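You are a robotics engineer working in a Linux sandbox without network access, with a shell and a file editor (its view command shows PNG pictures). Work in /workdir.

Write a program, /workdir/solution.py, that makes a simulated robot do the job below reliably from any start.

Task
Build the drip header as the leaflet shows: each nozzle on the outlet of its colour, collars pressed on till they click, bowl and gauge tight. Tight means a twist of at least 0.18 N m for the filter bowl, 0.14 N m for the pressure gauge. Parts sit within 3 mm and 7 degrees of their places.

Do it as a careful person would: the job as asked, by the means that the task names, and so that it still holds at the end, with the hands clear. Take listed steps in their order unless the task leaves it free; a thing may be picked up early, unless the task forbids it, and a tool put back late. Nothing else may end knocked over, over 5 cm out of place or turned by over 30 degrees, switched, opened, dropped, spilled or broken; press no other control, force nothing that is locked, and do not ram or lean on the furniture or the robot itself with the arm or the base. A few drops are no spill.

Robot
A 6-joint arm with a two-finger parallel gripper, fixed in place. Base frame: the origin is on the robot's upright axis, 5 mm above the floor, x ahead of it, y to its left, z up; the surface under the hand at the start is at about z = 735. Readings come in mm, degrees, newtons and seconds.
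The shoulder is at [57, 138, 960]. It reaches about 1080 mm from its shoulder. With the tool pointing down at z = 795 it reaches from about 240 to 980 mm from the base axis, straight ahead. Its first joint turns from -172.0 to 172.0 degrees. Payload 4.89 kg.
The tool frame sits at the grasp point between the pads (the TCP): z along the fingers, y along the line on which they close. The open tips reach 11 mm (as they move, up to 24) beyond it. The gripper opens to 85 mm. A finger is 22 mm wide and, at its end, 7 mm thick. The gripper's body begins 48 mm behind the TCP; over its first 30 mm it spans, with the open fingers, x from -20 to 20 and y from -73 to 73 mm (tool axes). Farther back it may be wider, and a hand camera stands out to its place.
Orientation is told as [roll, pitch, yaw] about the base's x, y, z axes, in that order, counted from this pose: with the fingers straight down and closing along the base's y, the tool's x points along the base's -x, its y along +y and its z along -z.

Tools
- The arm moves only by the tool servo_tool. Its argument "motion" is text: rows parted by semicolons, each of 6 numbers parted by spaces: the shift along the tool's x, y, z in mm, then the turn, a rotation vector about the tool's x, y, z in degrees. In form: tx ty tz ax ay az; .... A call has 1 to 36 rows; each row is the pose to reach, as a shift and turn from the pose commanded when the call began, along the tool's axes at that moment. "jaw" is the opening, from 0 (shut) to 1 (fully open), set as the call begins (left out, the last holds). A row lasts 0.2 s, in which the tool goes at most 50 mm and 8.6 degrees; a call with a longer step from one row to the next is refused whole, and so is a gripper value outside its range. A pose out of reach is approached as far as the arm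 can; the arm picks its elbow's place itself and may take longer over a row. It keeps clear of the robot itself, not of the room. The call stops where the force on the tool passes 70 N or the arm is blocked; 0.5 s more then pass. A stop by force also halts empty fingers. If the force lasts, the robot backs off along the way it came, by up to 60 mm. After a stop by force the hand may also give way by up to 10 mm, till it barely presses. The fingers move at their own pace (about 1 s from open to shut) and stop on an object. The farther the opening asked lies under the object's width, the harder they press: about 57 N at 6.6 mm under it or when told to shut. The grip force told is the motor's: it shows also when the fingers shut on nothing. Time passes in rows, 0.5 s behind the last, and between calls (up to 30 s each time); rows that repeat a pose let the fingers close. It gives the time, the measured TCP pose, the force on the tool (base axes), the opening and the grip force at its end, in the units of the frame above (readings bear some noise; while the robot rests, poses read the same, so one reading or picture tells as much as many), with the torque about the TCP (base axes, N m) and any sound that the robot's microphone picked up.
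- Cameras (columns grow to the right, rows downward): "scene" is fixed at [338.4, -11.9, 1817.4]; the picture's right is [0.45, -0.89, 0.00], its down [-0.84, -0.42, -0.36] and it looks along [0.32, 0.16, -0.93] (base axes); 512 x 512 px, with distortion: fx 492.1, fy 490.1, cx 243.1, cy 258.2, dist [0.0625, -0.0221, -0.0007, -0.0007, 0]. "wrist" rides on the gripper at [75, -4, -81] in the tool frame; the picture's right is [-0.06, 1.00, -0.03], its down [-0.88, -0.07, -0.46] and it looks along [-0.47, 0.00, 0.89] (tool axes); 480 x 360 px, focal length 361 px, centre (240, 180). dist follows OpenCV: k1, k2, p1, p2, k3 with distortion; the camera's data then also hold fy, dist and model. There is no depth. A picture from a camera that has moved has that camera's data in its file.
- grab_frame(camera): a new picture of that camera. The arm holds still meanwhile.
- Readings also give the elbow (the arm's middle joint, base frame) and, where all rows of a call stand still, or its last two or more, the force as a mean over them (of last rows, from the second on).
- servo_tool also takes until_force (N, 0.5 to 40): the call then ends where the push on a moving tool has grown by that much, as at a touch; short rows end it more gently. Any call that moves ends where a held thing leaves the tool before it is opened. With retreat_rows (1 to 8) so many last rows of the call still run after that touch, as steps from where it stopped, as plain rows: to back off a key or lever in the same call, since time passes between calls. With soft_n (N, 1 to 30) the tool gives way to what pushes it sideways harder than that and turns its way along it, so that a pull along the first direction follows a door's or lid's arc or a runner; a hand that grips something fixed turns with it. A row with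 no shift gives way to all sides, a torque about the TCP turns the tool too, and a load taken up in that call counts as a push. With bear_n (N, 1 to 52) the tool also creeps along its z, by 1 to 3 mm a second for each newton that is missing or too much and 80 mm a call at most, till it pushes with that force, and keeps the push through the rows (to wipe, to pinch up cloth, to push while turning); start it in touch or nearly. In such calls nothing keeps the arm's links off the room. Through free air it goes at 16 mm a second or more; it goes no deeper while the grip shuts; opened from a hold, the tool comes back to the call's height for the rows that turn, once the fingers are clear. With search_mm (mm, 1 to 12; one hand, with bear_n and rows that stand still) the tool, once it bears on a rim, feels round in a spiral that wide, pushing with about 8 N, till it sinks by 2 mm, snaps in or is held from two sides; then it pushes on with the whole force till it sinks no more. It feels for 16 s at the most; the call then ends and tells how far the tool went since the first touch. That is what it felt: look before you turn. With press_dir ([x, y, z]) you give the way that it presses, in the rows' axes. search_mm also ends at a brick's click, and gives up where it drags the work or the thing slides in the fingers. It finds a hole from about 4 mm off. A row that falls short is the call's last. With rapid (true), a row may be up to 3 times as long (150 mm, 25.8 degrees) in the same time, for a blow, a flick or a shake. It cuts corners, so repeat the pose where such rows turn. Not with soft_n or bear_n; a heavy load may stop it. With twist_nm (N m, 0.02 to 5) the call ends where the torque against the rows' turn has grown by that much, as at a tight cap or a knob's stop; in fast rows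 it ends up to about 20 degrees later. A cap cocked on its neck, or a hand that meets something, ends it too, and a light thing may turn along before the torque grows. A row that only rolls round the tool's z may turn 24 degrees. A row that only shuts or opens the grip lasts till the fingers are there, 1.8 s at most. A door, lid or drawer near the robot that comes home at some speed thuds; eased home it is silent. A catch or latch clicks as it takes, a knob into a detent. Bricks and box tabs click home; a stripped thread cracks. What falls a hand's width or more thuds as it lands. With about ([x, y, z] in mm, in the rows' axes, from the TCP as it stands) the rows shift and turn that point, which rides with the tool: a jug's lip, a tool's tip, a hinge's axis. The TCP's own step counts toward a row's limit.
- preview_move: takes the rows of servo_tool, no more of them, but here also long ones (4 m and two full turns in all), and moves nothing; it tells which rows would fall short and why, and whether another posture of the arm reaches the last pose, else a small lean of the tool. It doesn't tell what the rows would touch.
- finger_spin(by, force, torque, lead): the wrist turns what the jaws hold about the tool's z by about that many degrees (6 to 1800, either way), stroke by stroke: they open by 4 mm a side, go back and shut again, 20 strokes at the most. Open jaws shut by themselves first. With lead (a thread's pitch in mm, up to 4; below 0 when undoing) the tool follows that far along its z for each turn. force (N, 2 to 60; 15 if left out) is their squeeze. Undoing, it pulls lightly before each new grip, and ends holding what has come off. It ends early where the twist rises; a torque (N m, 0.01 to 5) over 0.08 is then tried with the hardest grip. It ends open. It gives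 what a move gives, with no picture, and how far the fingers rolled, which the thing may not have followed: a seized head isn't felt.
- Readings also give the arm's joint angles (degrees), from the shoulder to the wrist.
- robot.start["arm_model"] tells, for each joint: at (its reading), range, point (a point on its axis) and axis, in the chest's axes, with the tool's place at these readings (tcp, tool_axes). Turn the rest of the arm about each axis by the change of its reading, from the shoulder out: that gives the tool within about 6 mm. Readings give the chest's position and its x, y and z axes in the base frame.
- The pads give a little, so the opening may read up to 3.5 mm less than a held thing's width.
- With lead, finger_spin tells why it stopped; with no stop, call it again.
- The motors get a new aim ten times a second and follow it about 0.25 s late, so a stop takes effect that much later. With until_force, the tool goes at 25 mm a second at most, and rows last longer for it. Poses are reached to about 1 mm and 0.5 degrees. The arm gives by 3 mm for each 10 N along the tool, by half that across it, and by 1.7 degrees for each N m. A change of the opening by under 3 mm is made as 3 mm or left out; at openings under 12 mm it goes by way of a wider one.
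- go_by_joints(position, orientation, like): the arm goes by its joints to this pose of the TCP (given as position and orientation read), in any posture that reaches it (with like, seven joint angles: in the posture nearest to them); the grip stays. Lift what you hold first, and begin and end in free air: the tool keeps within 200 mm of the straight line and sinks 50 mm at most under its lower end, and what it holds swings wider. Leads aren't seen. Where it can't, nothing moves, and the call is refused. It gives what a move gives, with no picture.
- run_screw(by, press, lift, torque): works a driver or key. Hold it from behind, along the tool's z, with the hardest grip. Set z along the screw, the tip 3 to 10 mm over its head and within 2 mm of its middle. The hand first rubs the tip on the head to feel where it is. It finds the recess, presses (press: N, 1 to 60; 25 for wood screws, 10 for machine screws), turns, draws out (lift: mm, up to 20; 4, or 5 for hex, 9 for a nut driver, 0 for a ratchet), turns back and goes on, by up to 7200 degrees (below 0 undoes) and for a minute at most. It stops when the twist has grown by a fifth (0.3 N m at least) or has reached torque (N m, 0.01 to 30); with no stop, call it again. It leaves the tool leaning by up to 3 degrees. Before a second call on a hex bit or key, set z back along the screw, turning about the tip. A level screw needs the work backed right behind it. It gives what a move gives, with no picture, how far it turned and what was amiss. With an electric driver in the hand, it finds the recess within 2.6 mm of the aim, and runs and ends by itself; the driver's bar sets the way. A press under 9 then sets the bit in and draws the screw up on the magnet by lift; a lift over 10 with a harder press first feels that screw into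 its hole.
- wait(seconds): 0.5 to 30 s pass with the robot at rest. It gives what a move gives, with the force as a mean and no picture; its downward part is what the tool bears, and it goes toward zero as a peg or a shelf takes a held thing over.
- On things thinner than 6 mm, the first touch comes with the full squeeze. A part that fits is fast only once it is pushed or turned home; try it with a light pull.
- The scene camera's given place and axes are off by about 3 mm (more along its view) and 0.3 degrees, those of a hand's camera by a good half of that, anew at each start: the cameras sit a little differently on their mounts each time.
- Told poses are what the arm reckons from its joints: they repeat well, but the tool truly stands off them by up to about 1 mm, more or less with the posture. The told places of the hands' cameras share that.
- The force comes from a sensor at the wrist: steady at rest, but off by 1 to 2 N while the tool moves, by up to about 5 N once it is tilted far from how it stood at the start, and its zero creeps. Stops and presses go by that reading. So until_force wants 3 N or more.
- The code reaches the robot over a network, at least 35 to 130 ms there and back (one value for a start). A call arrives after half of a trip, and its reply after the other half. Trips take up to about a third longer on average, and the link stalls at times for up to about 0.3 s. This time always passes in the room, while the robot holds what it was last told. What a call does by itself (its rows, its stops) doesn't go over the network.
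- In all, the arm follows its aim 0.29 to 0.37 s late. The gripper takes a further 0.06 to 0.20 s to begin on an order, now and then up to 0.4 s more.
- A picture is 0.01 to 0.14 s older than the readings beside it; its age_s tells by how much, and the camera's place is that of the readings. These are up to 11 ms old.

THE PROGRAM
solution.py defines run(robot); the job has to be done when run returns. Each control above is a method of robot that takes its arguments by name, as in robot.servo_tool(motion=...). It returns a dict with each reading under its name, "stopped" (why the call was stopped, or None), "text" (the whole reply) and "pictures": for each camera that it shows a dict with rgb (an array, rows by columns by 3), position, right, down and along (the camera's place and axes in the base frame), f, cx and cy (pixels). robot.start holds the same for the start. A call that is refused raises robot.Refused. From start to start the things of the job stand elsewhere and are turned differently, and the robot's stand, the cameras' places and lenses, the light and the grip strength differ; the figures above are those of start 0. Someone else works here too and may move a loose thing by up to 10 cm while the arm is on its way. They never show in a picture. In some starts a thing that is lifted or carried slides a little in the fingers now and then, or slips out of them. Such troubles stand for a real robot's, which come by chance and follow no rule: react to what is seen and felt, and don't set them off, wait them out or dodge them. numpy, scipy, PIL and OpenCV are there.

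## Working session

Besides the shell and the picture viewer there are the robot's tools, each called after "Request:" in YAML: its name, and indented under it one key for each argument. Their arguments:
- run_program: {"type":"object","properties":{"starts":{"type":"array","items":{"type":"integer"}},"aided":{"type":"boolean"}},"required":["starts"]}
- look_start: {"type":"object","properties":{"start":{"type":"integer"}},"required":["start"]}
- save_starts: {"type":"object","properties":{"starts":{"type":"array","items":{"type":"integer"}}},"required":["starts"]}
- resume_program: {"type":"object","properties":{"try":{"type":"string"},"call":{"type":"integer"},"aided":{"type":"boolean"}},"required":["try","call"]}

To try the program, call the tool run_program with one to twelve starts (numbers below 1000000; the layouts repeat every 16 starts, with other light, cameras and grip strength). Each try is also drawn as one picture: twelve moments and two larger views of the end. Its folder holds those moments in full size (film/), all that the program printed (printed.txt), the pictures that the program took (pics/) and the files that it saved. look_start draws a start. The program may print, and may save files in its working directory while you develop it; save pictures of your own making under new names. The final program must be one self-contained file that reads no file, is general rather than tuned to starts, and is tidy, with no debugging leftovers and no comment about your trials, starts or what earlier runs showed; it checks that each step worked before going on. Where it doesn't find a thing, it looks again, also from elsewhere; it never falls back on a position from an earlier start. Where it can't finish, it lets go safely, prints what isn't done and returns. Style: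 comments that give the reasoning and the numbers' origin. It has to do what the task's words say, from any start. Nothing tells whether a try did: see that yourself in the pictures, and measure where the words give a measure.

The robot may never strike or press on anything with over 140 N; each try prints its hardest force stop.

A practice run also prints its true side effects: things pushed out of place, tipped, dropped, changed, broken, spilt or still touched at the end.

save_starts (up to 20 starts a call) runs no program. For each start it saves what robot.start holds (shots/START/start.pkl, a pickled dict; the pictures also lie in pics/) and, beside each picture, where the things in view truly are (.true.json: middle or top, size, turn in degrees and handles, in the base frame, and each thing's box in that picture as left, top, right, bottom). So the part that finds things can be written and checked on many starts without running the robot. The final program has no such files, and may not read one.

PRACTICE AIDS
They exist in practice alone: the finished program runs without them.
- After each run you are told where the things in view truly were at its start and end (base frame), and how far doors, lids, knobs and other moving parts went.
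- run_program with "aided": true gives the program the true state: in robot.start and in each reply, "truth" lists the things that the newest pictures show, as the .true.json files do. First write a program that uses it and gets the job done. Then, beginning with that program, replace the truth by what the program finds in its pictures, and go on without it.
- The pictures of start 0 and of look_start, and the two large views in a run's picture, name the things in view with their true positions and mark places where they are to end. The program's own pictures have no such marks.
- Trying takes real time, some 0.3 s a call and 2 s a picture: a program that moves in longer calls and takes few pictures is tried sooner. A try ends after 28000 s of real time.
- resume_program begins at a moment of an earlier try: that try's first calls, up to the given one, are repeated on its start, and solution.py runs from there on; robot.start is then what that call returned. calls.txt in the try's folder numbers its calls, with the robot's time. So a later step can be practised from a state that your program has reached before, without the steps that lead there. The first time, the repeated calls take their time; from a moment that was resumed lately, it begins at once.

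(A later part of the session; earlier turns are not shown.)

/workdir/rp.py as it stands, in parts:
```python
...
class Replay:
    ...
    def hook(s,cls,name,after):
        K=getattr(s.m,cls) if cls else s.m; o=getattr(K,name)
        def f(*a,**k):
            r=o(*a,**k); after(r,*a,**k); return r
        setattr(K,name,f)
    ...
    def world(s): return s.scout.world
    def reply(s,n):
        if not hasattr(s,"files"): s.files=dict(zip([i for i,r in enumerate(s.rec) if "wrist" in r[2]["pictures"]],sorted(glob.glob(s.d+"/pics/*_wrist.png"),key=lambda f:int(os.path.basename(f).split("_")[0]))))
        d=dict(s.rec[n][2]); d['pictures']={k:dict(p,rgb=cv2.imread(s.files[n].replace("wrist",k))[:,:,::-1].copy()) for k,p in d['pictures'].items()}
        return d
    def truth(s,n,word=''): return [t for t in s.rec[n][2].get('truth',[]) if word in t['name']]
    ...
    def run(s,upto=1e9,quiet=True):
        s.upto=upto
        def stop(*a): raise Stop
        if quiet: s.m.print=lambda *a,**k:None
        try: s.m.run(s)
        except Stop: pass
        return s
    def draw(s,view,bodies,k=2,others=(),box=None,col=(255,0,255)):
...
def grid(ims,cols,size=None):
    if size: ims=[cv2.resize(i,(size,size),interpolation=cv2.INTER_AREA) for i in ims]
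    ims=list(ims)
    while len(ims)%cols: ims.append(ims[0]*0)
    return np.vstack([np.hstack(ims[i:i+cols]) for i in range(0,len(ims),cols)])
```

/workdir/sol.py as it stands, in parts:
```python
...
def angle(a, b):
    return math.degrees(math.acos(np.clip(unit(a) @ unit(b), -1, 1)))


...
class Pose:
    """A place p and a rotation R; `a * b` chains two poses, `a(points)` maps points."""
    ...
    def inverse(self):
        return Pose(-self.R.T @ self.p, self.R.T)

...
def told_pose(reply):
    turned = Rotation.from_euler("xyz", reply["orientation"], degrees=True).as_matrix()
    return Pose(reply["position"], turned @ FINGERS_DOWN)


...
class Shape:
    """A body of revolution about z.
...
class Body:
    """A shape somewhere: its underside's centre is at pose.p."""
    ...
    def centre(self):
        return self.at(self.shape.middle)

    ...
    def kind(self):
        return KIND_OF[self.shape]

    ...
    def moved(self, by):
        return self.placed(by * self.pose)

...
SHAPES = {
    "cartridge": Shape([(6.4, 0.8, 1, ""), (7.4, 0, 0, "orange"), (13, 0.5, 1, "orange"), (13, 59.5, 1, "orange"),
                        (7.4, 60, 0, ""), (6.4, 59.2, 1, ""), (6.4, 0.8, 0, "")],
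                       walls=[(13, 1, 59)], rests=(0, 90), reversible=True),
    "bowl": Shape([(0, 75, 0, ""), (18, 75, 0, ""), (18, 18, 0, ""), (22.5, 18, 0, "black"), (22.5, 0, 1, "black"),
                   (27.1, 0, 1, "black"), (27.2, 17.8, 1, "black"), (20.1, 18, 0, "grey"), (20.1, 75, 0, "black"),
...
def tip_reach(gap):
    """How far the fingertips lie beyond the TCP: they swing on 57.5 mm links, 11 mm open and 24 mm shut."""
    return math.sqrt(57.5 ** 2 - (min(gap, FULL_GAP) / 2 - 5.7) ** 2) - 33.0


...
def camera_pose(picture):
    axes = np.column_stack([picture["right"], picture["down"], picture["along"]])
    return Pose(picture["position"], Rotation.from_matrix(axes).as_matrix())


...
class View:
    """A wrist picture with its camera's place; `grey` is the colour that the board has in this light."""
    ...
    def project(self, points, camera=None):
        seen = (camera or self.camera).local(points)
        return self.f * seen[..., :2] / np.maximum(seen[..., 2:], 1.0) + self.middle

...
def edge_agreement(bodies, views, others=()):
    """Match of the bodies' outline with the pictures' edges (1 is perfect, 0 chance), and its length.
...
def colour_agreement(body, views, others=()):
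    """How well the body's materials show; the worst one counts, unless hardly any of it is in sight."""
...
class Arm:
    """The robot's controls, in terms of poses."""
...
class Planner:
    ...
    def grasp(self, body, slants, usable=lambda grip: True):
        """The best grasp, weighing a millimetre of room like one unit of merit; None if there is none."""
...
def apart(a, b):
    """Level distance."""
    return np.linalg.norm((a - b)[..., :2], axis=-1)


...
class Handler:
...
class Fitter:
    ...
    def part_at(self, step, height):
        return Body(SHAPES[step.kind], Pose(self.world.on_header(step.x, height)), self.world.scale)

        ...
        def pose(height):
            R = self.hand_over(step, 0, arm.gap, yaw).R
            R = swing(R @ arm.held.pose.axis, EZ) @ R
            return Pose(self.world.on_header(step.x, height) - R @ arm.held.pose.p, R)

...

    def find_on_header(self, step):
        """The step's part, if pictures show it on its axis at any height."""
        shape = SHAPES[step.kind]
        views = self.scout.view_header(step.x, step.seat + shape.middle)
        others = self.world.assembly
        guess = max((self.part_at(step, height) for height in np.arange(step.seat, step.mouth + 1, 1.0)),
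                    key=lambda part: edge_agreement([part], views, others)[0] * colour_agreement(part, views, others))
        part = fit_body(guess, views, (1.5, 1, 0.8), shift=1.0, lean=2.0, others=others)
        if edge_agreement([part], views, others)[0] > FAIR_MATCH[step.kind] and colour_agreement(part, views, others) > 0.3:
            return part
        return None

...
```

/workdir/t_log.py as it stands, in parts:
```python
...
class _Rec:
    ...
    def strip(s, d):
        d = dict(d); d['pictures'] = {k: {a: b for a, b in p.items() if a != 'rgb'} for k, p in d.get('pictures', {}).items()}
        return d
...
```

```bash
cd /workdir && cat > tq.py <<'EOF'
import sys,glob,re
for d in sorted(glob.glob(f'/workdir/runs/{sys.argv[1]}*')):
    out=[]; n=0
    for l in open(d+'/log.txt'):
        if re.match(r'\d+ screw \{',l): n+=1
        if 'tighten/jaw' in l: out.append(f'\n  @{l.split()[0]} strokes {n} grip {l.split("gap")[1].split()[1]}:'); n=0; last=None
        elif 'tighten' in l and 'Tz' in l:
            b=re.search(r"'bear_n': (\d+)",l); b=b and b.group(1)
            out.append((f'[{b}]' if b!=last else '')+str(round(100*float(l.split('Tz')[1].split()[0])))+('!'+l.split('heard')[1].strip() if 'heard' in l else '')); last=b
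    print(d.split('/')[-1],*out)
EOF
python tq.py 015; python - <<'EOF'
from rp import *
R=Replay('015_start0')
for n in range(164,172):
    if R.rec[n][0]=='grab_frame': print(n,R.truth(n,'bowl'),R.truth(n,'pipe')); break
print(R.rec[164][2]['text'])
EOF
grep -h heard runs/015_start*/log.txt | sed "s/'//g" | awk '{print $2,$3,$4,$NF}' | sort | uniq -c
```

```text
015_start0 
  @152 strokes 6 grip 53.5: [16]11 12 13 16 17 18 [24]20 22 24 23 [32]24 54 
  @268 strokes 13 grip 54.2: [16]10 11 14 16 14 [24]17 19 20 19 [32]22
015_start10 
  @131 strokes 6 grip 37.1: [16]9 10 13 13 [24]16 14 [32]15 [40]32 
  @234 strokes 11 grip 37.4: [16]8 9 11 11 [24]12 12 [32]33
015_start5 
  @168 strokes 6 grip 90.4: [16]12 12 [24]12 [32]14 14 [40]16 17 17 18 19 105 
  @259 strokes 9 grip 90.8: [16]14 13 14 16 19 17 [24]18 [32]51
171 [{'name': 'filter bowl', 'centre': [588.0, 264.0, 837.0], 'size': [59.0, 59.0, 85.0], 'yaw': -157.0, 'tilt': 0, 'foot_top_z': [794.0, 880.0]}] [{'name': 'drip header pipe', 'centre': [675.0, 135.0, 788.0], 'size': [435.0, 85.0, 91.0], 'yaw': -56.0, 'tilt': 0, 'foot_top_z': [743.0, 834.0]}]
time: 336.8
position: [587.6, 263.5, 870.7]
orientation: [-0.1, 0.0, 101.6]
force: [-3.9, -0.6, 31.5]
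mean force: [-4.27, -0.46, 31.85]
torque: [-0.13, 0.36, 0.54]
finger_gap: 41.6
gripper_force: 53.7
joint angles: [13.4, 22.8, 0.0, 104.9, 127.7, 90.0, -88.2]
elbow: [219.0, 44.9, 1352.1]
joints allow a turn about the tool's z of: [260.0, -80.0]
chest position: [-0.6, -0.3, 960.0]
chest axes: [[1.0, 0.0, 0.0007], [0.0, 1.0, 0.0003], [-0.0007, -0.0003, 1.0]]
      1 fetch/set_down/travel t 937.8 thud
      8 press/stay {bear_n: 20} snap
      4 press/stay {bear_n: 35} snap
```

```bash
cd /workdir && python - <<'EOF'
from rp import *
for d,a,b in (('015_start5',168,181),('015_start10',131,141),('015_start10',234,244)):
    R=Replay(d)
    for n in range(a,b+1):
        r=R.rec[n][2]
        if 'orientation' in r: print(n,R.rec[n][1].get('bear_n'),r['position'],r['orientation'],r['joint angles'][-1],r['force'],r['torque'],r['finger_gap'])
    print()
EOF
```

```text
168 None [478.1, 378.1, 869.9] [0.1, -0.1, 136.5] -108.1 [-0.2, -0.1, -0.2] [0.02, -0.02, 0.01] 41.2
169 16 [478.2, 378.2, 869.9] [0.1, -0.1, 134.8] -106.5 [-4.1, -2.3, 18.7] [-0.07, 0.08, 0.12] 41.2
170 16 [478.3, 378.2, 869.9] [0.1, 0.0, 133.0] -104.6 [-4.5, -1.3, 16.1] [-0.17, -0.06, 0.12] 41.2
171 24 [478.4, 378.3, 869.8] [0.1, 0.0, 130.9] -102.5 [-4.8, -2.1, 23.2] [-0.17, 0.16, 0.12] 41.2
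172 32 [478.5, 378.4, 869.8] [0.1, 0.0, 128.8] -100.4 [-7.3, -2.9, 33.0] [-0.26, 0.16, 0.14] 41.2
173 32 [478.6, 378.5, 869.8] [0.1, 0.0, 127.0] -98.7 [-6.6, -3.1, 30.5] [-0.21, 0.15, 0.14] 41.2
174 40 [478.7, 378.6, 869.7] [0.1, 0.0, 124.7] -96.3 [-8.1, -3.9, 40.1] [-0.26, 0.28, 0.16] 41.2
175 40 [478.8, 378.6, 869.7] [0.1, 0.0, 123.0] -94.6 [-5.8, -1.8, 39.6] [-0.32, 0.26, 0.17] 41.2
176 40 [478.9, 378.7, 869.7] [0.1, 0.0, 120.8] -92.4 [-6.2, -2.4, 41.4] [-0.26, 0.29, 0.17] 41.2
177 40 [479.3, 378.7, 869.8] [0.1, 0.0, 119.2] -90.7 [-5.7, -2.6, 41.5] [-0.24, 0.36, 0.18] 41.2
178 40 [479.4, 378.8, 869.8] [0.1, 0.1, 117.0] -88.6 [-5.5, -2.1, 39.1] [-0.27, 0.3, 0.19] 41.2
179 40 [479.4, 378.9, 869.7] [0.0, 0.1, 116.4] -87.9 [-5.1, -2.6, 41.4] [-0.3, 0.36, 1.05] 41.2
180 None [479.4, 378.9, 869.8] [0.0, 0.1, 116.3] -87.9 [0.5, 0.6, 11.1] [-0.12, 0.05, 0.99] 41.2
181 None [479.4, 378.9, 869.8] [0.0, 0.1, 116.4] -87.9 [0.0, 0.1, 0.0] [0.0, -0.02, 0.0] 50.1

131 None [554.4, 234.0, 866.3] [0.2, 0.0, 131.1] -119.9 [-0.4, 0.4, -0.1] [-0.05, -0.05, -0.01] 38.5
132 16 [554.4, 234.0, 866.2] [0.3, 0.0, 129.8] -118.6 [-3.7, -1.1, 16.4] [0.0, 0.23, 0.09] 38.5
133 16 [554.5, 234.1, 866.2] [0.3, 0.0, 127.6] -116.4 [-3.8, -0.2, 16.3] [-0.13, 0.19, 0.1] 38.5
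134 16 [554.6, 234.1, 866.2] [0.2, 0.0, 125.7] -114.4 [-3.9, -0.6, 15.9] [-0.08, 0.19, 0.13] 38.5
135 16 [554.6, 234.2, 866.2] [0.2, 0.0, 123.7] -112.5 [-4.1, -0.6, 15.9] [-0.06, 0.14, 0.13] 38.5
136 24 [554.7, 234.1, 866.1] [0.2, 0.0, 121.8] -110.6 [-5.7, 2.3, 23.7] [-0.13, 0.15, 0.16] 38.5
137 24 [554.9, 234.3, 866.1] [0.2, 0.0, 120.0] -108.8 [-6.0, 2.0, 25.3] [-0.11, 0.21, 0.14] 38.5
138 32 [555.0, 234.3, 866.1] [0.2, 0.1, 117.7] -106.5 [-7.0, 2.3, 32.4] [-0.2, 0.35, 0.15] 38.5
139 40 [555.0, 234.3, 866.0] [0.2, 0.1, 116.0] -104.8 [-5.5, 0.9, 39.5] [-0.11, 0.45, 0.32] 38.5
140 None [555.0, 234.3, 866.1] [0.1, 0.1, 116.0] -104.7 [0.5, 2.2, 11.0] [-0.09, 0.09, 0.3] 38.5
141 None [555.0, 234.3, 866.1] [0.1, 0.1, 116.0] -104.8 [0.3, -0.1, -0.3] [0.02, 0.06, 0.0] 47.3

234 None [600.5, 181.6, 832.3] [0.0, 0.0, 1.0] 3.9 [-0.7, 0.7, -0.2] [-0.09, -0.04, 0.0] 40.3
235 16 [600.6, 181.6, 832.2] [0.0, 0.0, -0.4] 5.4 [-5.0, -0.3, 16.7] [-0.04, 0.08, 0.08] 40.3
236 16 [600.6, 181.6, 832.2] [0.0, 0.0, -2.4] 7.4 [-4.4, -0.1, 16.4] [-0.06, 0.13, 0.09] 40.3
237 16 [600.6, 181.6, 832.2] [0.0, 0.0, -4.6] 9.6 [-4.8, -0.3, 16.6] [-0.04, 0.08, 0.11] 40.3
238 16 [600.7, 181.7, 832.2] [0.0, -0.1, -6.4] 11.4 [-3.9, 0.0, 14.7] [-0.08, 0.09, 0.11] 40.3
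239 24 [600.7, 181.7, 832.2] [0.0, -0.1, -8.5] 13.5 [-5.9, -0.2, 23.6] [-0.09, 0.22, 0.12] 40.3
240 24 [600.8, 181.7, 832.2] [0.0, -0.1, -10.5] 15.5 [-6.2, 0.1, 23.3] [-0.12, 0.17, 0.12] 40.3
241 32 [600.8, 181.8, 832.1] [0.0, -0.4, -12.0] 17.0 [-5.2, -0.9, 32.2] [-0.07, 0.17, 0.33] 40.3
242 None [600.8, 181.8, 832.2] [0.0, -0.4, -12.0] 17.1 [0.7, -0.1, 8.6] [-0.08, -0.03, 0.29] 40.3
243 None [600.8, 181.8, 832.2] [0.0, -0.4, -11.9] 17.0 [-0.4, 0.1, -0.2] [-0.02, -0.04, -0.01] 48.1
244 None [600.1, 181.8, 873.9] [-0.1, 0.1, -12.9] 18.0 [-1.0, 0.4, -0.1] [-0.06, -0.13, -0.01] 48.1
```

```bash
cd /workdir && cat > an.py <<'EOF'
from rp import *
import sys
def analyse(d,what):
    R=Replay(d); m=R.m; st={}
    def tr(n,b):
        c=[t for t in R.truth(n,b.kind.split()[0])if 'pipe' not in t['name']]
        if not c: return ''
        t=min(c,key=lambda t:np.linalg.norm(t['centre']-b.centre)); return f"err{(b.centre-t['centre']).round(1)} tilt {b.tilt:.0f}/{t['tilt']}"
    o=m.Handler.has_slid
    def hs(self,view):
        a=self.arm; before=a.held; e0=m.edge_agreement([a.load],[view])[0]; fits=[]
        ofb=m.fit_body
        def fb(*x,**k): r=ofb(*x,**k); fits.append(r); return r
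        m.fit_body=fb
        try: r=o(self,view)
        finally: m.fit_body=ofb
        best=max(fits,key=lambda f:m.edge_agreement([f],[view])[0]); bh=best.moved(a.pose.inverse())
        if 'h' in what or r: print(R.n,'SLID' if r else 'hand',before.kind,f'{e0:.2f}->{m.edge_agreement([best],[view])[0]:.2f}','d',(bh.centre-before.centre).round(1),round(m.angle(bh.pose.axis,before.pose.axis),1),tr(R.n,a.load))
        return r
    m.Handler.has_slid=hs
    def fo(r,self,step):
        vs=[R.views[k] for k in sorted(R.views)[-2:]]; ot=self.world.assembly
        if r is None: print(R.n,'header: no',step.kind); return
        if 'f' in what: print(R.n,'on',step.kind,f'e{m.edge_agreement([r],vs,ot)[0]:.2f} c{m.colour_agreement(r,vs,ot):.2f}',self.world.header.R.T.dot(r.centre-self.part_at(step,step.seat).centre).round(1),tr(R.n,r))
    R.hook('Fitter','find_on_header',fo)
    def co(r,self,guess):
        vs=[R.views[k] for k in sorted(R.views)[-2:]]
        if r is None: print(R.n,'confirm: no',guess.kind,guess.centre.round())
        elif 'c' in what: print(R.n,'seen',r.kind,f'e{m.edge_agreement([r],vs)[0]:.2f}','moved',round(m.apart(r.centre,guess.centre),1),tr(R.n,r))
    R.hook('Scout','confirm',co)
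    R.run(quiet=True)
if __name__=='__main__':
    for d in sorted(glob.glob(f'/workdir/runs/{sys.argv[1]}*')): print(d); analyse(d,sys.argv[2] if len(sys.argv)>2 else '')
EOF
python an.py 015_start0 hfc > v/o0.txt & python an.py 015_start5 f > v/o5.txt; wait; cat v/o0.txt v/o5.txt
```

```text
/workdir/runs/015_start0
48 seen cartridge e0.87 moved 0.1 err[-0.  -0.4  0.1] tilt 0/0
58 hand cartridge 0.72->0.74 d [ 0.2  0.2 -0.4] 0.3 err[ 0.9 -0.3  0.7] tilt 0/0
69 on cartridge e0.87 c1.00 [ 0.1  0.4 -0.5] err[-0.3 -0.5 -0.1] tilt 0/0
73 seen bowl e0.50 moved 0.4 err[ 0.3  0.3 -0.5] tilt 97/97
84 SLID bowl 0.27->0.59 d [-0.7 -0.1 -1.5] 0.5 err[ 0.1  0.5 -1.8] tilt 0/0
86 hand bowl 0.55->0.60 d [ 0.3 -0.1  0.2] 0.0 err[-0.3  0.1 -2.3] tilt 0/1
94 seen bowl e0.65 moved 0.2 err[-0.  -0.3 -2.5] tilt 0/0
104 hand bowl 0.51->0.54 d [ 1.  -0.1 -1.3] 1.7 err[-0.3 -0.2 -2.7] tilt 0/0
173 on bowl e0.52 c0.57 [-0.  -0.  -2.1] err[-0.2 -0.  -2.7] tilt 0/0
177 seen gauge e0.76 moved 0.3 err[ 0.3 -0.2  0.3] tilt 0/0
187 hand gauge 0.57->0.61 d [-0.2 -0.1 -0.2] 0.1 err[ 0.4  0.2 -0.2] tilt 0/0
287 on gauge e0.79 c0.99 [0.2 0.  1.3] err[0.3 0.1 0.6] tilt 1/0
291 seen strainer e0.74 moved 1.3 err[-0.4  0.5 -0.2] tilt 0/0
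302 hand strainer 0.57->0.57 d [ 0.6  0.  -0.7] 0.1 err[0.8 0.2 0.2] tilt 0/0
315 on strainer e0.80 c0.90 [ 0.2  0.2 -0.1] err[ 0.3 -0.  -0. ] tilt 1/0
319 seen strainer e0.68 moved 1.4 err[ 0.8  0.4 -0.7] tilt 0/0
329 hand strainer 0.56->0.57 d [ 0.7  0.  -1. ] 0.2 err[ 0.3  0.1 -0.8] tilt 0/0
344 on strainer e0.78 c0.89 [ 0.3  0.3 -0.3] err[ 0.4 -0.3 -0.3] tilt 1/0
348 seen strainer e0.60 moved 0.2 err[ 0.5 -0.4 -0. ] tilt 0/0
358 hand strainer 0.55->0.56 d [ 0.5  0.  -0.8] 0.1 err[ 0.3 -0.5 -0. ] tilt 0/0
372 on strainer e0.78 c0.89 [-0.3  0.1  0.3] err[ 0.4 -0.3  0.4] tilt 1/0
376 seen strainer e0.53 moved 0.9 err[ 0.2 -0.5 -0.2] tilt 90/90
385 hand strainer 0.55->0.57 d [-0.   0.   0.2] 0.2 err[ 0.1 -0.5 -0.5] tilt 0/180
393 seen strainer e0.74 moved 0.4 err[ 0.1 -0.3 -0.7] tilt 0/180
403 hand strainer 0.55->0.52 d [ 0.8  0.  -1.1] 0.1 err[ 0.5 -0.6  0. ] tilt 0/180
420 on strainer e0.81 c0.90 [ 0.   0.6 -0.3] err[ 0.3 -0.8 -0.3] tilt 2/180
424 seen red nozzle e0.53 moved 0.3 err[ 0.2  0.2 -0.6] tilt 100/100
428 seen green nozzle e0.76 moved 0.4 err[-0.3 -0.   0.3] tilt 0/0
438 hand green nozzle 0.56->0.67 d [-0.   0.1 -0.4] 0.4 err[-0.  -0.5 -0.1] tilt 0/0
447 seen red nozzle e0.62 moved 0.4 err[ 0.1  0.2 -0.8] tilt 100/100
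467 confirm: no red nozzle [577. -41. 760.]
471 header: no red nozzle
475 seen red nozzle e0.66 moved 0.4 err[-0.2  0.5  0.1] tilt 100/100
485 hand red nozzle 0.64->0.64 d [-0.1 -0.1  0. ] 0.6 err[-0.7  0.6 -0.6] tilt 100/99
493 seen red nozzle e0.60 moved 1.8 err[-0.2 -0.1 -0.6] tilt 100/100
503 hand red nozzle 0.59->0.59 d [-0.3 -0.   0. ] 0.4 err[ 0.1  0.5 -0.1] tilt 0/1
511 seen red nozzle e0.74 moved 0.6 err[ 0.6  0.4 -0.2] tilt 0/0
521 hand red nozzle 0.63->0.62 d [ 0.8  0.2 -0.9] 0.3 err[-0.4  0.1 -1. ] tilt 0/0
533 on red nozzle e0.73 c0.96 [ 1.  -0.1  0.3] err[-0.3  0.2  0. ] tilt 0/0
537 seen yellow nozzle e0.76 moved 0.5 err[-0.2  0.5  0.3] tilt 0/0
547 hand yellow nozzle 0.50->0.60 d [ 0.4  0.1 -1.1] 0.6 err[ 0.5 -0.6 -0.6] tilt 0/0
555 on yellow nozzle e0.78 c0.98 [0.  0.4 0.5] err[-0.2 -0.1  0.3] tilt 0/0
559 seen blue nozzle e0.75 moved 1.5 err[ 0.  -0.3 -0.3] tilt 0/0
569 SLID blue nozzle 0.48->0.62 d [ 0.4 -0.1  0.3] 0.0 err[ 0.1 -0.6  0. ] tilt 0/0
571 hand blue nozzle 0.62->0.64 d [ 0.2  0.1 -0.6] 0.4 err[-0.  -0.7 -0.2] tilt 0/0
581 on blue nozzle e0.74 c1.00 [0.1 0.3 0.4] err[ 0.2 -0.4  0.2] tilt 0/0
585 seen green nozzle e0.73 moved 0.3 err[ 0.2 -0.2 -0.1] tilt 0/0
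597 hand green nozzle 0.54->0.55 d [-0.1  0.   0.2] 0.2 err[-0.2  0.3 -0.9] tilt 0/0
609 on green nozzle e0.70 c1.00 [ 0.1 -0.5  0.1] err[-0.3 -0.3 -0.1] tilt 0/0
613 seen collar e0.66 moved 0.8 err[ 0.2  0.4 -1. ] tilt 0/0
623 hand collar 0.52->0.61 d [ 0.5  0.  -1. ] 1.4 err[ 0.5  0.2 -0.1] tilt 0/0
640 on collar e0.69 c0.97 [ 0.  -0.5 -0.5] err[ 0.1 -0.2  0. ] tilt 0/0
644 seen collar e0.73 moved 0.3 err[ 0.2  0.3 -0.5] tilt 0/0
654 hand collar 0.59->0.62 d [ 0.3 -0.  -0.4] 0.7 err[-0.1 -0.9 -0.1] tilt 0/0
671 on collar e0.69 c0.95 [ 0.  -0.6 -0.4] err[-0.6 -0.7  0.2] tilt 0/0
688 on collar e0.69 c0.95 [-0.1 -0.5 -0.6] err[ 0.2 -0.6 -0. ] tilt 0/0
705 on collar e0.68 c0.95 [ 0.  -0.5 -0.5] err[-0.5 -0.9  0.1] tilt 0/0
709 seen collar e0.70 moved 1.1 err[-0.1 -0.5  0.2] tilt 0/0
719 hand collar 0.54->0.59 d [ 0.3  0.1 -0.5] 1.0 err[ 0.4 -0.4 -0.8] tilt 0/0
736 on collar e0.73 c0.98 [-0.  -0.2 -0.6] err[ 0.1 -0.  -0. ] tilt 0/0
753 on collar e0.72 c0.97 [-0.1 -0.2 -0.6] err[-0.2 -0.2 -0. ] tilt 0/0
770 on collar e0.72 c0.98 [-0.1 -0.3 -0.4] err[ 0.  -0.3  0.2] tilt 0/0
774 seen collar e0.69 moved 1.0 err[ 0.2 -0.4 -0.8] tilt 0/0
783 hand collar 0.58->0.67 d [-0.4 -0.2 -0.1] 0.3 err[-0.5  0.5 -0.8] tilt 0/0
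791 seen collar e0.71 moved 0.5 err[-0.  -0.2 -0.1] tilt 0/0
803 hand collar 0.56->0.61 d [-0.1 -0.1 -0.6] 1.1 err[ 0.6 -0.8  0.2] tilt 0/0
820 on collar e0.72 c0.99 [-0.1 -0.1 -0.7] err[-0.2 -0.4 -0.1] tilt 0/0
/workdir/runs/015_start5
68 on cartridge e0.89 c1.00 [-0.5  0.4 -0.9] err[ 0.3  0.3 -0. ] tilt 0/0
188 on bowl e0.53 c0.53 [ 0.2  0.2 -1.9] err[ 0.   0.3 -2. ] tilt 0/0
276 on gauge e0.80 c0.96 [0.3 0.3 0.8] err[-0.1  0.5  0.1] tilt 2/0
303 on strainer e0.80 c0.87 [ 0.5  0.3 -0.3] err[-0.2 -0.1 -0.3] tilt 1/0
330 on strainer e0.76 c0.88 [ 0.1  0.1 -0.1] err[-0.2 -0.2 -0. ] tilt 1/0
358 on strainer e0.77 c0.87 [-0.3 -0.  -0.1] err[ 0.  -0.5 -0.1] tilt 1/0
385 on strainer e0.80 c0.91 [ 0.5 -0.  -0.5] err[-0.1 -0.1 -0.5] tilt 0/0
407 on red nozzle e0.77 c0.97 [0.1 0.3 0.6] err[-0.1  0.4  0.8] tilt 0/0
429 on yellow nozzle e0.77 c0.99 [0.8 0.6 0.4] err[ 0.1 -0.3  0.7] tilt 0/0
451 on blue nozzle e0.75 c1.00 [0.2 0.4 0.1] err[-0.1 -0.3  0.4] tilt 0/0
474 on green nozzle e0.75 c1.00 [-0.5  0.4  0.1] err[-0.3 -0.3  0.4] tilt 0/0
509 on collar e0.72 c0.95 [-0.1 -0.6 -0.1] err[-0.6 -0.4  0.2] tilt 0/0
560 on collar e0.67 c0.96 [-0.2 -0.2 -0.7] err[-0.  -0.3 -0.3] tilt 0/0
574 SLID collar 0.39->0.57 d [ 0.4  0.3 -0.6] 1.1 err[ 0.3 -0.7 -0. ] tilt 1/0
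594 on collar e0.73 c0.98 [-0.3  0.  -1.1] err[-0.6  0.4 -0.7] tilt 0/0
625 on collar e0.75 c0.99 [-0.3 -0.2 -0.5] err[-0.2 -0.  -0.1] tilt 0/0
```

```bash
cd /workdir && awk '$1>=655 && $1<=667' runs/015_start0/log.txt | sed "s/'//g" | cut -c1-170; cat > x1.py <<'EOF'
from rp import *
R=Replay('015_start0'); R.run(174); m=R.m; ims=[]; s=R.world.scale
for n in (84,94,104,171,173):
    t=R.truth(n,'bowl')[0]; b=m.Body(m.SHAPES['bowl'],m.Pose(np.array(t['centre'])-[0,0,40*s]),s)
    w=int(60*R.views[n].f/np.linalg.norm(R.views[n].eye-b.centre))
    ims.append(R.draw(R.views[n],[b],4,box=(b.centre,w)))
ims.append(R.draw(R.views[n],[],4,box=(b.centre,w)))
cv2.imwrite('v/a.png',np.clip(grid(ims,3,560)*1.5,0,255).astype(np.uint8))
EOF
python x1.py
```

```text
655 lower/sink/feel {until_force: 5.0} t 1322.0 [704.8, 95.0, 869.4] F [-0.2, 0.0, 0.7] Tz 0.0 gap 35.2 16.1 
656 lower/sink/feel {until_force: 5.0} t 1325.9 [704.7, 94.9, 842.3] F [-0.1, -0.6, 4.2] Tz -0.01 gap 35.2 16.1 
657 let_go/ease_off  t 1327.0 [704.8, 95.2, 841.1] F [-0.4, -1.3, 0.7] Tz 0.0 gap 35.2 16.3 
658 let_go/jaw/stay {jaw: 0.51} t 1328.2 [704.6, 95.1, 842.1] F [0.1, -0.6, 0.2] Tz 0.0 gap 43.5 0.1 
659 press/withdraw  t 1329.7 [704.8, 95.0, 871.2] F [0.2, -0.8, -0.2] Tz -0.02 gap 43.5 0.0 
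660 press/jaw/stay {jaw: 0.26} t 1331.0 [704.8, 95.0, 871.2] F [0.1, -0.8, -0.2] Tz -0.01 gap 22.4 0.0 
661 press/sink/feel {until_force: 5.0} t 1333.5 [704.5, 95.1, 856.7] F [0.0, -0.6, 1.9] Tz 0.01 gap 22.4 0.1 stopped in row 10: the force on the tool changed by as much a
662 press/stay {bear_n: 20} t 1335.4 [705.2, 95.2, 856.4] F [-4.1, -0.2, 18.6] Tz 0.01 gap 22.7 1.2 
663 press/stay {bear_n: 35} t 1338.0 [705.2, 95.6, 855.6] F [-5.5, 0.8, 34.5] Tz 0.0 gap 20.8 2.6  heard: snap
664 press/ease_off  t 1339.8 [704.8, 95.1, 855.4] F [-0.7, 0.3, 12.8] Tz -0.02 gap 20.8 0.0 
665 press/withdraw  t 1340.8 [704.8, 95.2, 874.4] F [-0.3, -0.2, 0.4] Tz -0.01 gap 23.7 0.1 stopped in row 3: the held thing left the tool; the commanded pose is 
666 find_on_header/view_header/two_looks/look  t 1345.5 [663.5, 102.2, 944.4] F [0.0, -0.1, 0.3] Tz -0.01 gap 23.7 0.1 
667 find_on_header/view_header/two_looks/look  t 1347.7 [650.1, 104.5, 944.3] F [-0.1, 0.1, 1.1] Tz -0.02 gap 23.7 0.1 
```

View /workdir/v/a.png

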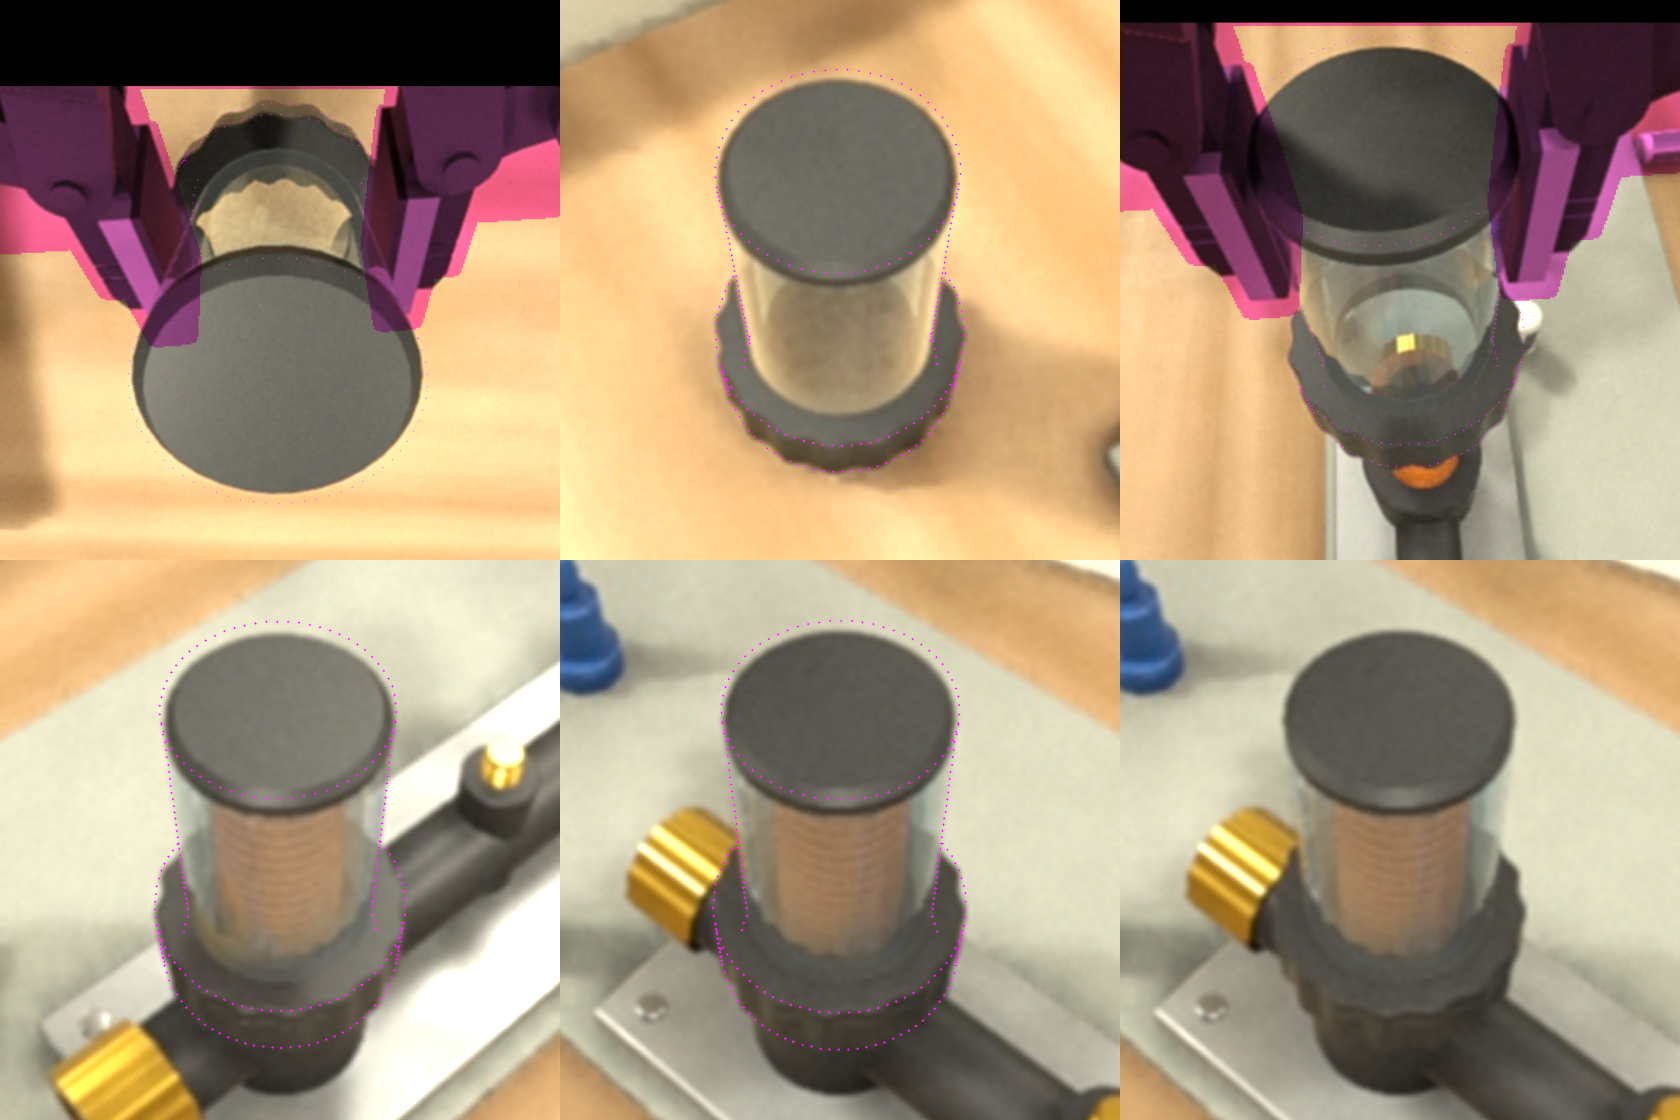

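```bash
cd /workdir && awk '$1>=448 && $1<=459' runs/015_start0/log.txt | sed "s/'//g" | cut -c1-170; cat > x1.py <<'EOF'
from rp import *
import itertools
R=Replay('015_start0'); m=R.m; ims=[]; keep={}
ov=m.Arm.view
def view(self):
    v=ov(self)
    if R.n in (84,92,94,98,104,171,173): keep[R.n]=v
    return v
m.Arm.view=view
def pk(r,self,body,grasp):
    if body.kind=='red nozzle':
        v=R.views[max(R.views)]; print(R.n,grasp.grip.slant,grasp.grip.width,grasp.grip.merit,self.arm.held.pose.p,self.arm.held.pose.axis,m.tip_reach(self.arm.gap))
        ims.append(R.draw(v,[self.arm.held.moved(v.told*self.arm.mount.inverse())],3,box=(body.centre,100)))
R.hook('Handler','pick',pk)
R.run(505); s=R.world.scale
cv2.imwrite('v/a.png',grid(ims,3,450))
def score(r,z):
    sh=m.Shape([(r,z,1,''),(0,z,0,'')]); t=0
    for n,v in keep.items():
        b=m.Body(sh,m.Pose(np.array(R.truth(n,'bowl')[0]['centre'])-[0,0,40*s]),s); t+=m.edge_agreement([b],[v])[0]
    return t/len(keep)
print(sorted([(round(score(r,z),2),round(float(r),1),float(z)) for r in np.arange(17.6,21,.2) for z in np.arange(75,81,.5)])[::-1][:8])
EOF
python x1.py
```

```text
448 fetch/pick/jaw/stay {jaw: 0.4} t 915.7 [730.3, -205.0, 859.4] F [0.6, 0.5, -0.3] Tz -0.01 gap 34.6 0.1 
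449 fetch/pick/travel  t 920.5 [743.0, -204.6, 859.7] F [-0.7, 1.2, 1.6] Tz -0.14 gap 34.6 0.1 
450 fetch/pick/travel  t 923.4 [747.8, -204.4, 806.0] F [-1.9, 1.0, 1.6] Tz -0.22 gap 34.6 0.0 
451 PIC fetch/pick/view
452 fetch/pick/feel {until_force: 6.0} t 927.4 [747.8, -204.5, 761.2] F [-1.6, 1.0, 2.3] Tz -0.21 gap 34.6 0.0 
453 fetch/pick/shut_on/jaw/stay {jaw: 0.18} t 929.5 [747.7, -204.4, 761.3] F [-2.2, 1.1, 2.2] Tz -0.26 gap 18.9 21.4 
454 PIC fetch/pick/view
455 fetch/pick/withdraw  t 931.5 [747.3, -204.4, 806.1] F [-1.2, 0.7, 0.7] Tz -0.17 gap 18.9 21.3 
456 fetch/set_down/travel  t 936.3 [595.8, -69.2, 862.1] F [-1.3, 1.0, 2.0] Tz -0.11 gap 18.9 21.9 
457 fetch/set_down/travel  t 937.8 [559.5, -35.8, 861.0] F [-2.1, 1.4, 2.4] Tz -0.12 gap 15.4 0.0 stopped in row 5: the held thing left the tool; the commanded pose is  h
458 free_hand/stay  t 940.5 [559.5, -35.9, 861.1] F [-2.0, 1.3, 2.1] Tz -0.11 gap 15.4 0.1 
459 free_hand/confirm/inspect/two_looks/look  t 943.0 [558.4, -16.1, 875.6] F [-0.3, -0.6, -0.1] Tz -0.01 gap 15.4 0.1 
455 45.0 18.898383977967814 3.128874311645004 [13.51 -0.06 39.7 ] [-0.71  0.   -0.71] 24.377587087642503
483 -105.0 26.542674126359287 3.50190928132401 [-6.69 -0.1  17.58] [ 0.97 -0.    0.25] 24.02183792197512
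500 -60.0 18.898383977967814 4.007992130452367 [-22.34  -0.27  34.57] [ 0.87 -0.   -0.5 ] 24.377587087642503
[(0.67, 20.2, 78.0), (0.67, 20.2, 77.5), (0.66, 20.4, 77.5), (0.66, 20.0, 78.0), (0.66, 20.0, 77.5), (0.65, 20.6, 77.0), (0.63, 20.8, 76.5), (0.63, 20.6, 76.5)]
```

View /workdir/v/a.png

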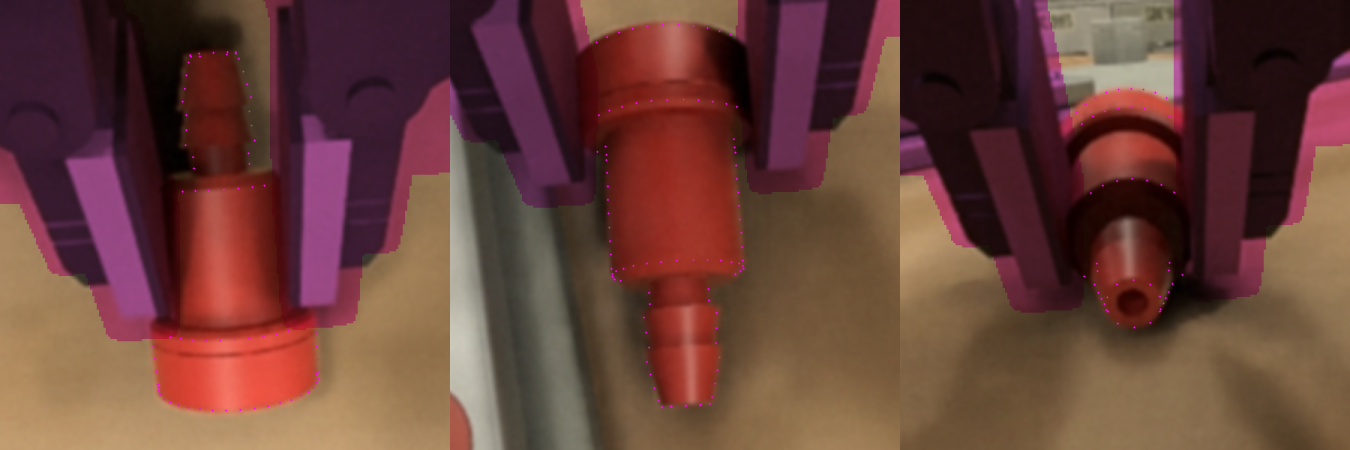

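```bash
cd /workdir && cat > x1.py <<'EOF'
from rp import *
R=Replay('015_start0'); m=R.m; ims=[]
mount=m.told_pose(R.start).inverse()*m.camera_pose(R.start['pictures']['wrist'])
pics=[n for n in range(345,421) if R.rec[n][0]=='grab_frame']; print(pics)
for n in (348,351,358,372,393,397 if 397 in pics else 396,403,420,374,376,[p for p in pics if p>380][0],385):
    if n not in pics: n=min(pics,key=lambda p:abs(p-n))
    v=m.View(R.reply(n)['pictures']['wrist'],mount,85); v.rgb=R.reply(n)['pictures']['wrist']['rgb']; v.free[:]=1
    t=min(R.truth(n,'strainer'),key=lambda t:np.linalg.norm(v.project(np.array(t['centre']))-v.middle)); c=np.array(t['centre'])
    im=cv2.resize(R.draw(v,[],4,box=(c,22*v.f/np.linalg.norm(v.eye-c))),(380,380)); cv2.putText(im,f"{n} tilt {t['tilt']}",(5,20),0,.7,(255,0,255),2); ims.append(im)
cv2.imwrite('v/a.png',grid(ims,4))
EOF
python x1.py
```

```text
[346, 348, 351, 354, 358, 370, 372, 374, 376, 379, 382, 385, 391, 393, 396, 399, 403, 418, 420]
```

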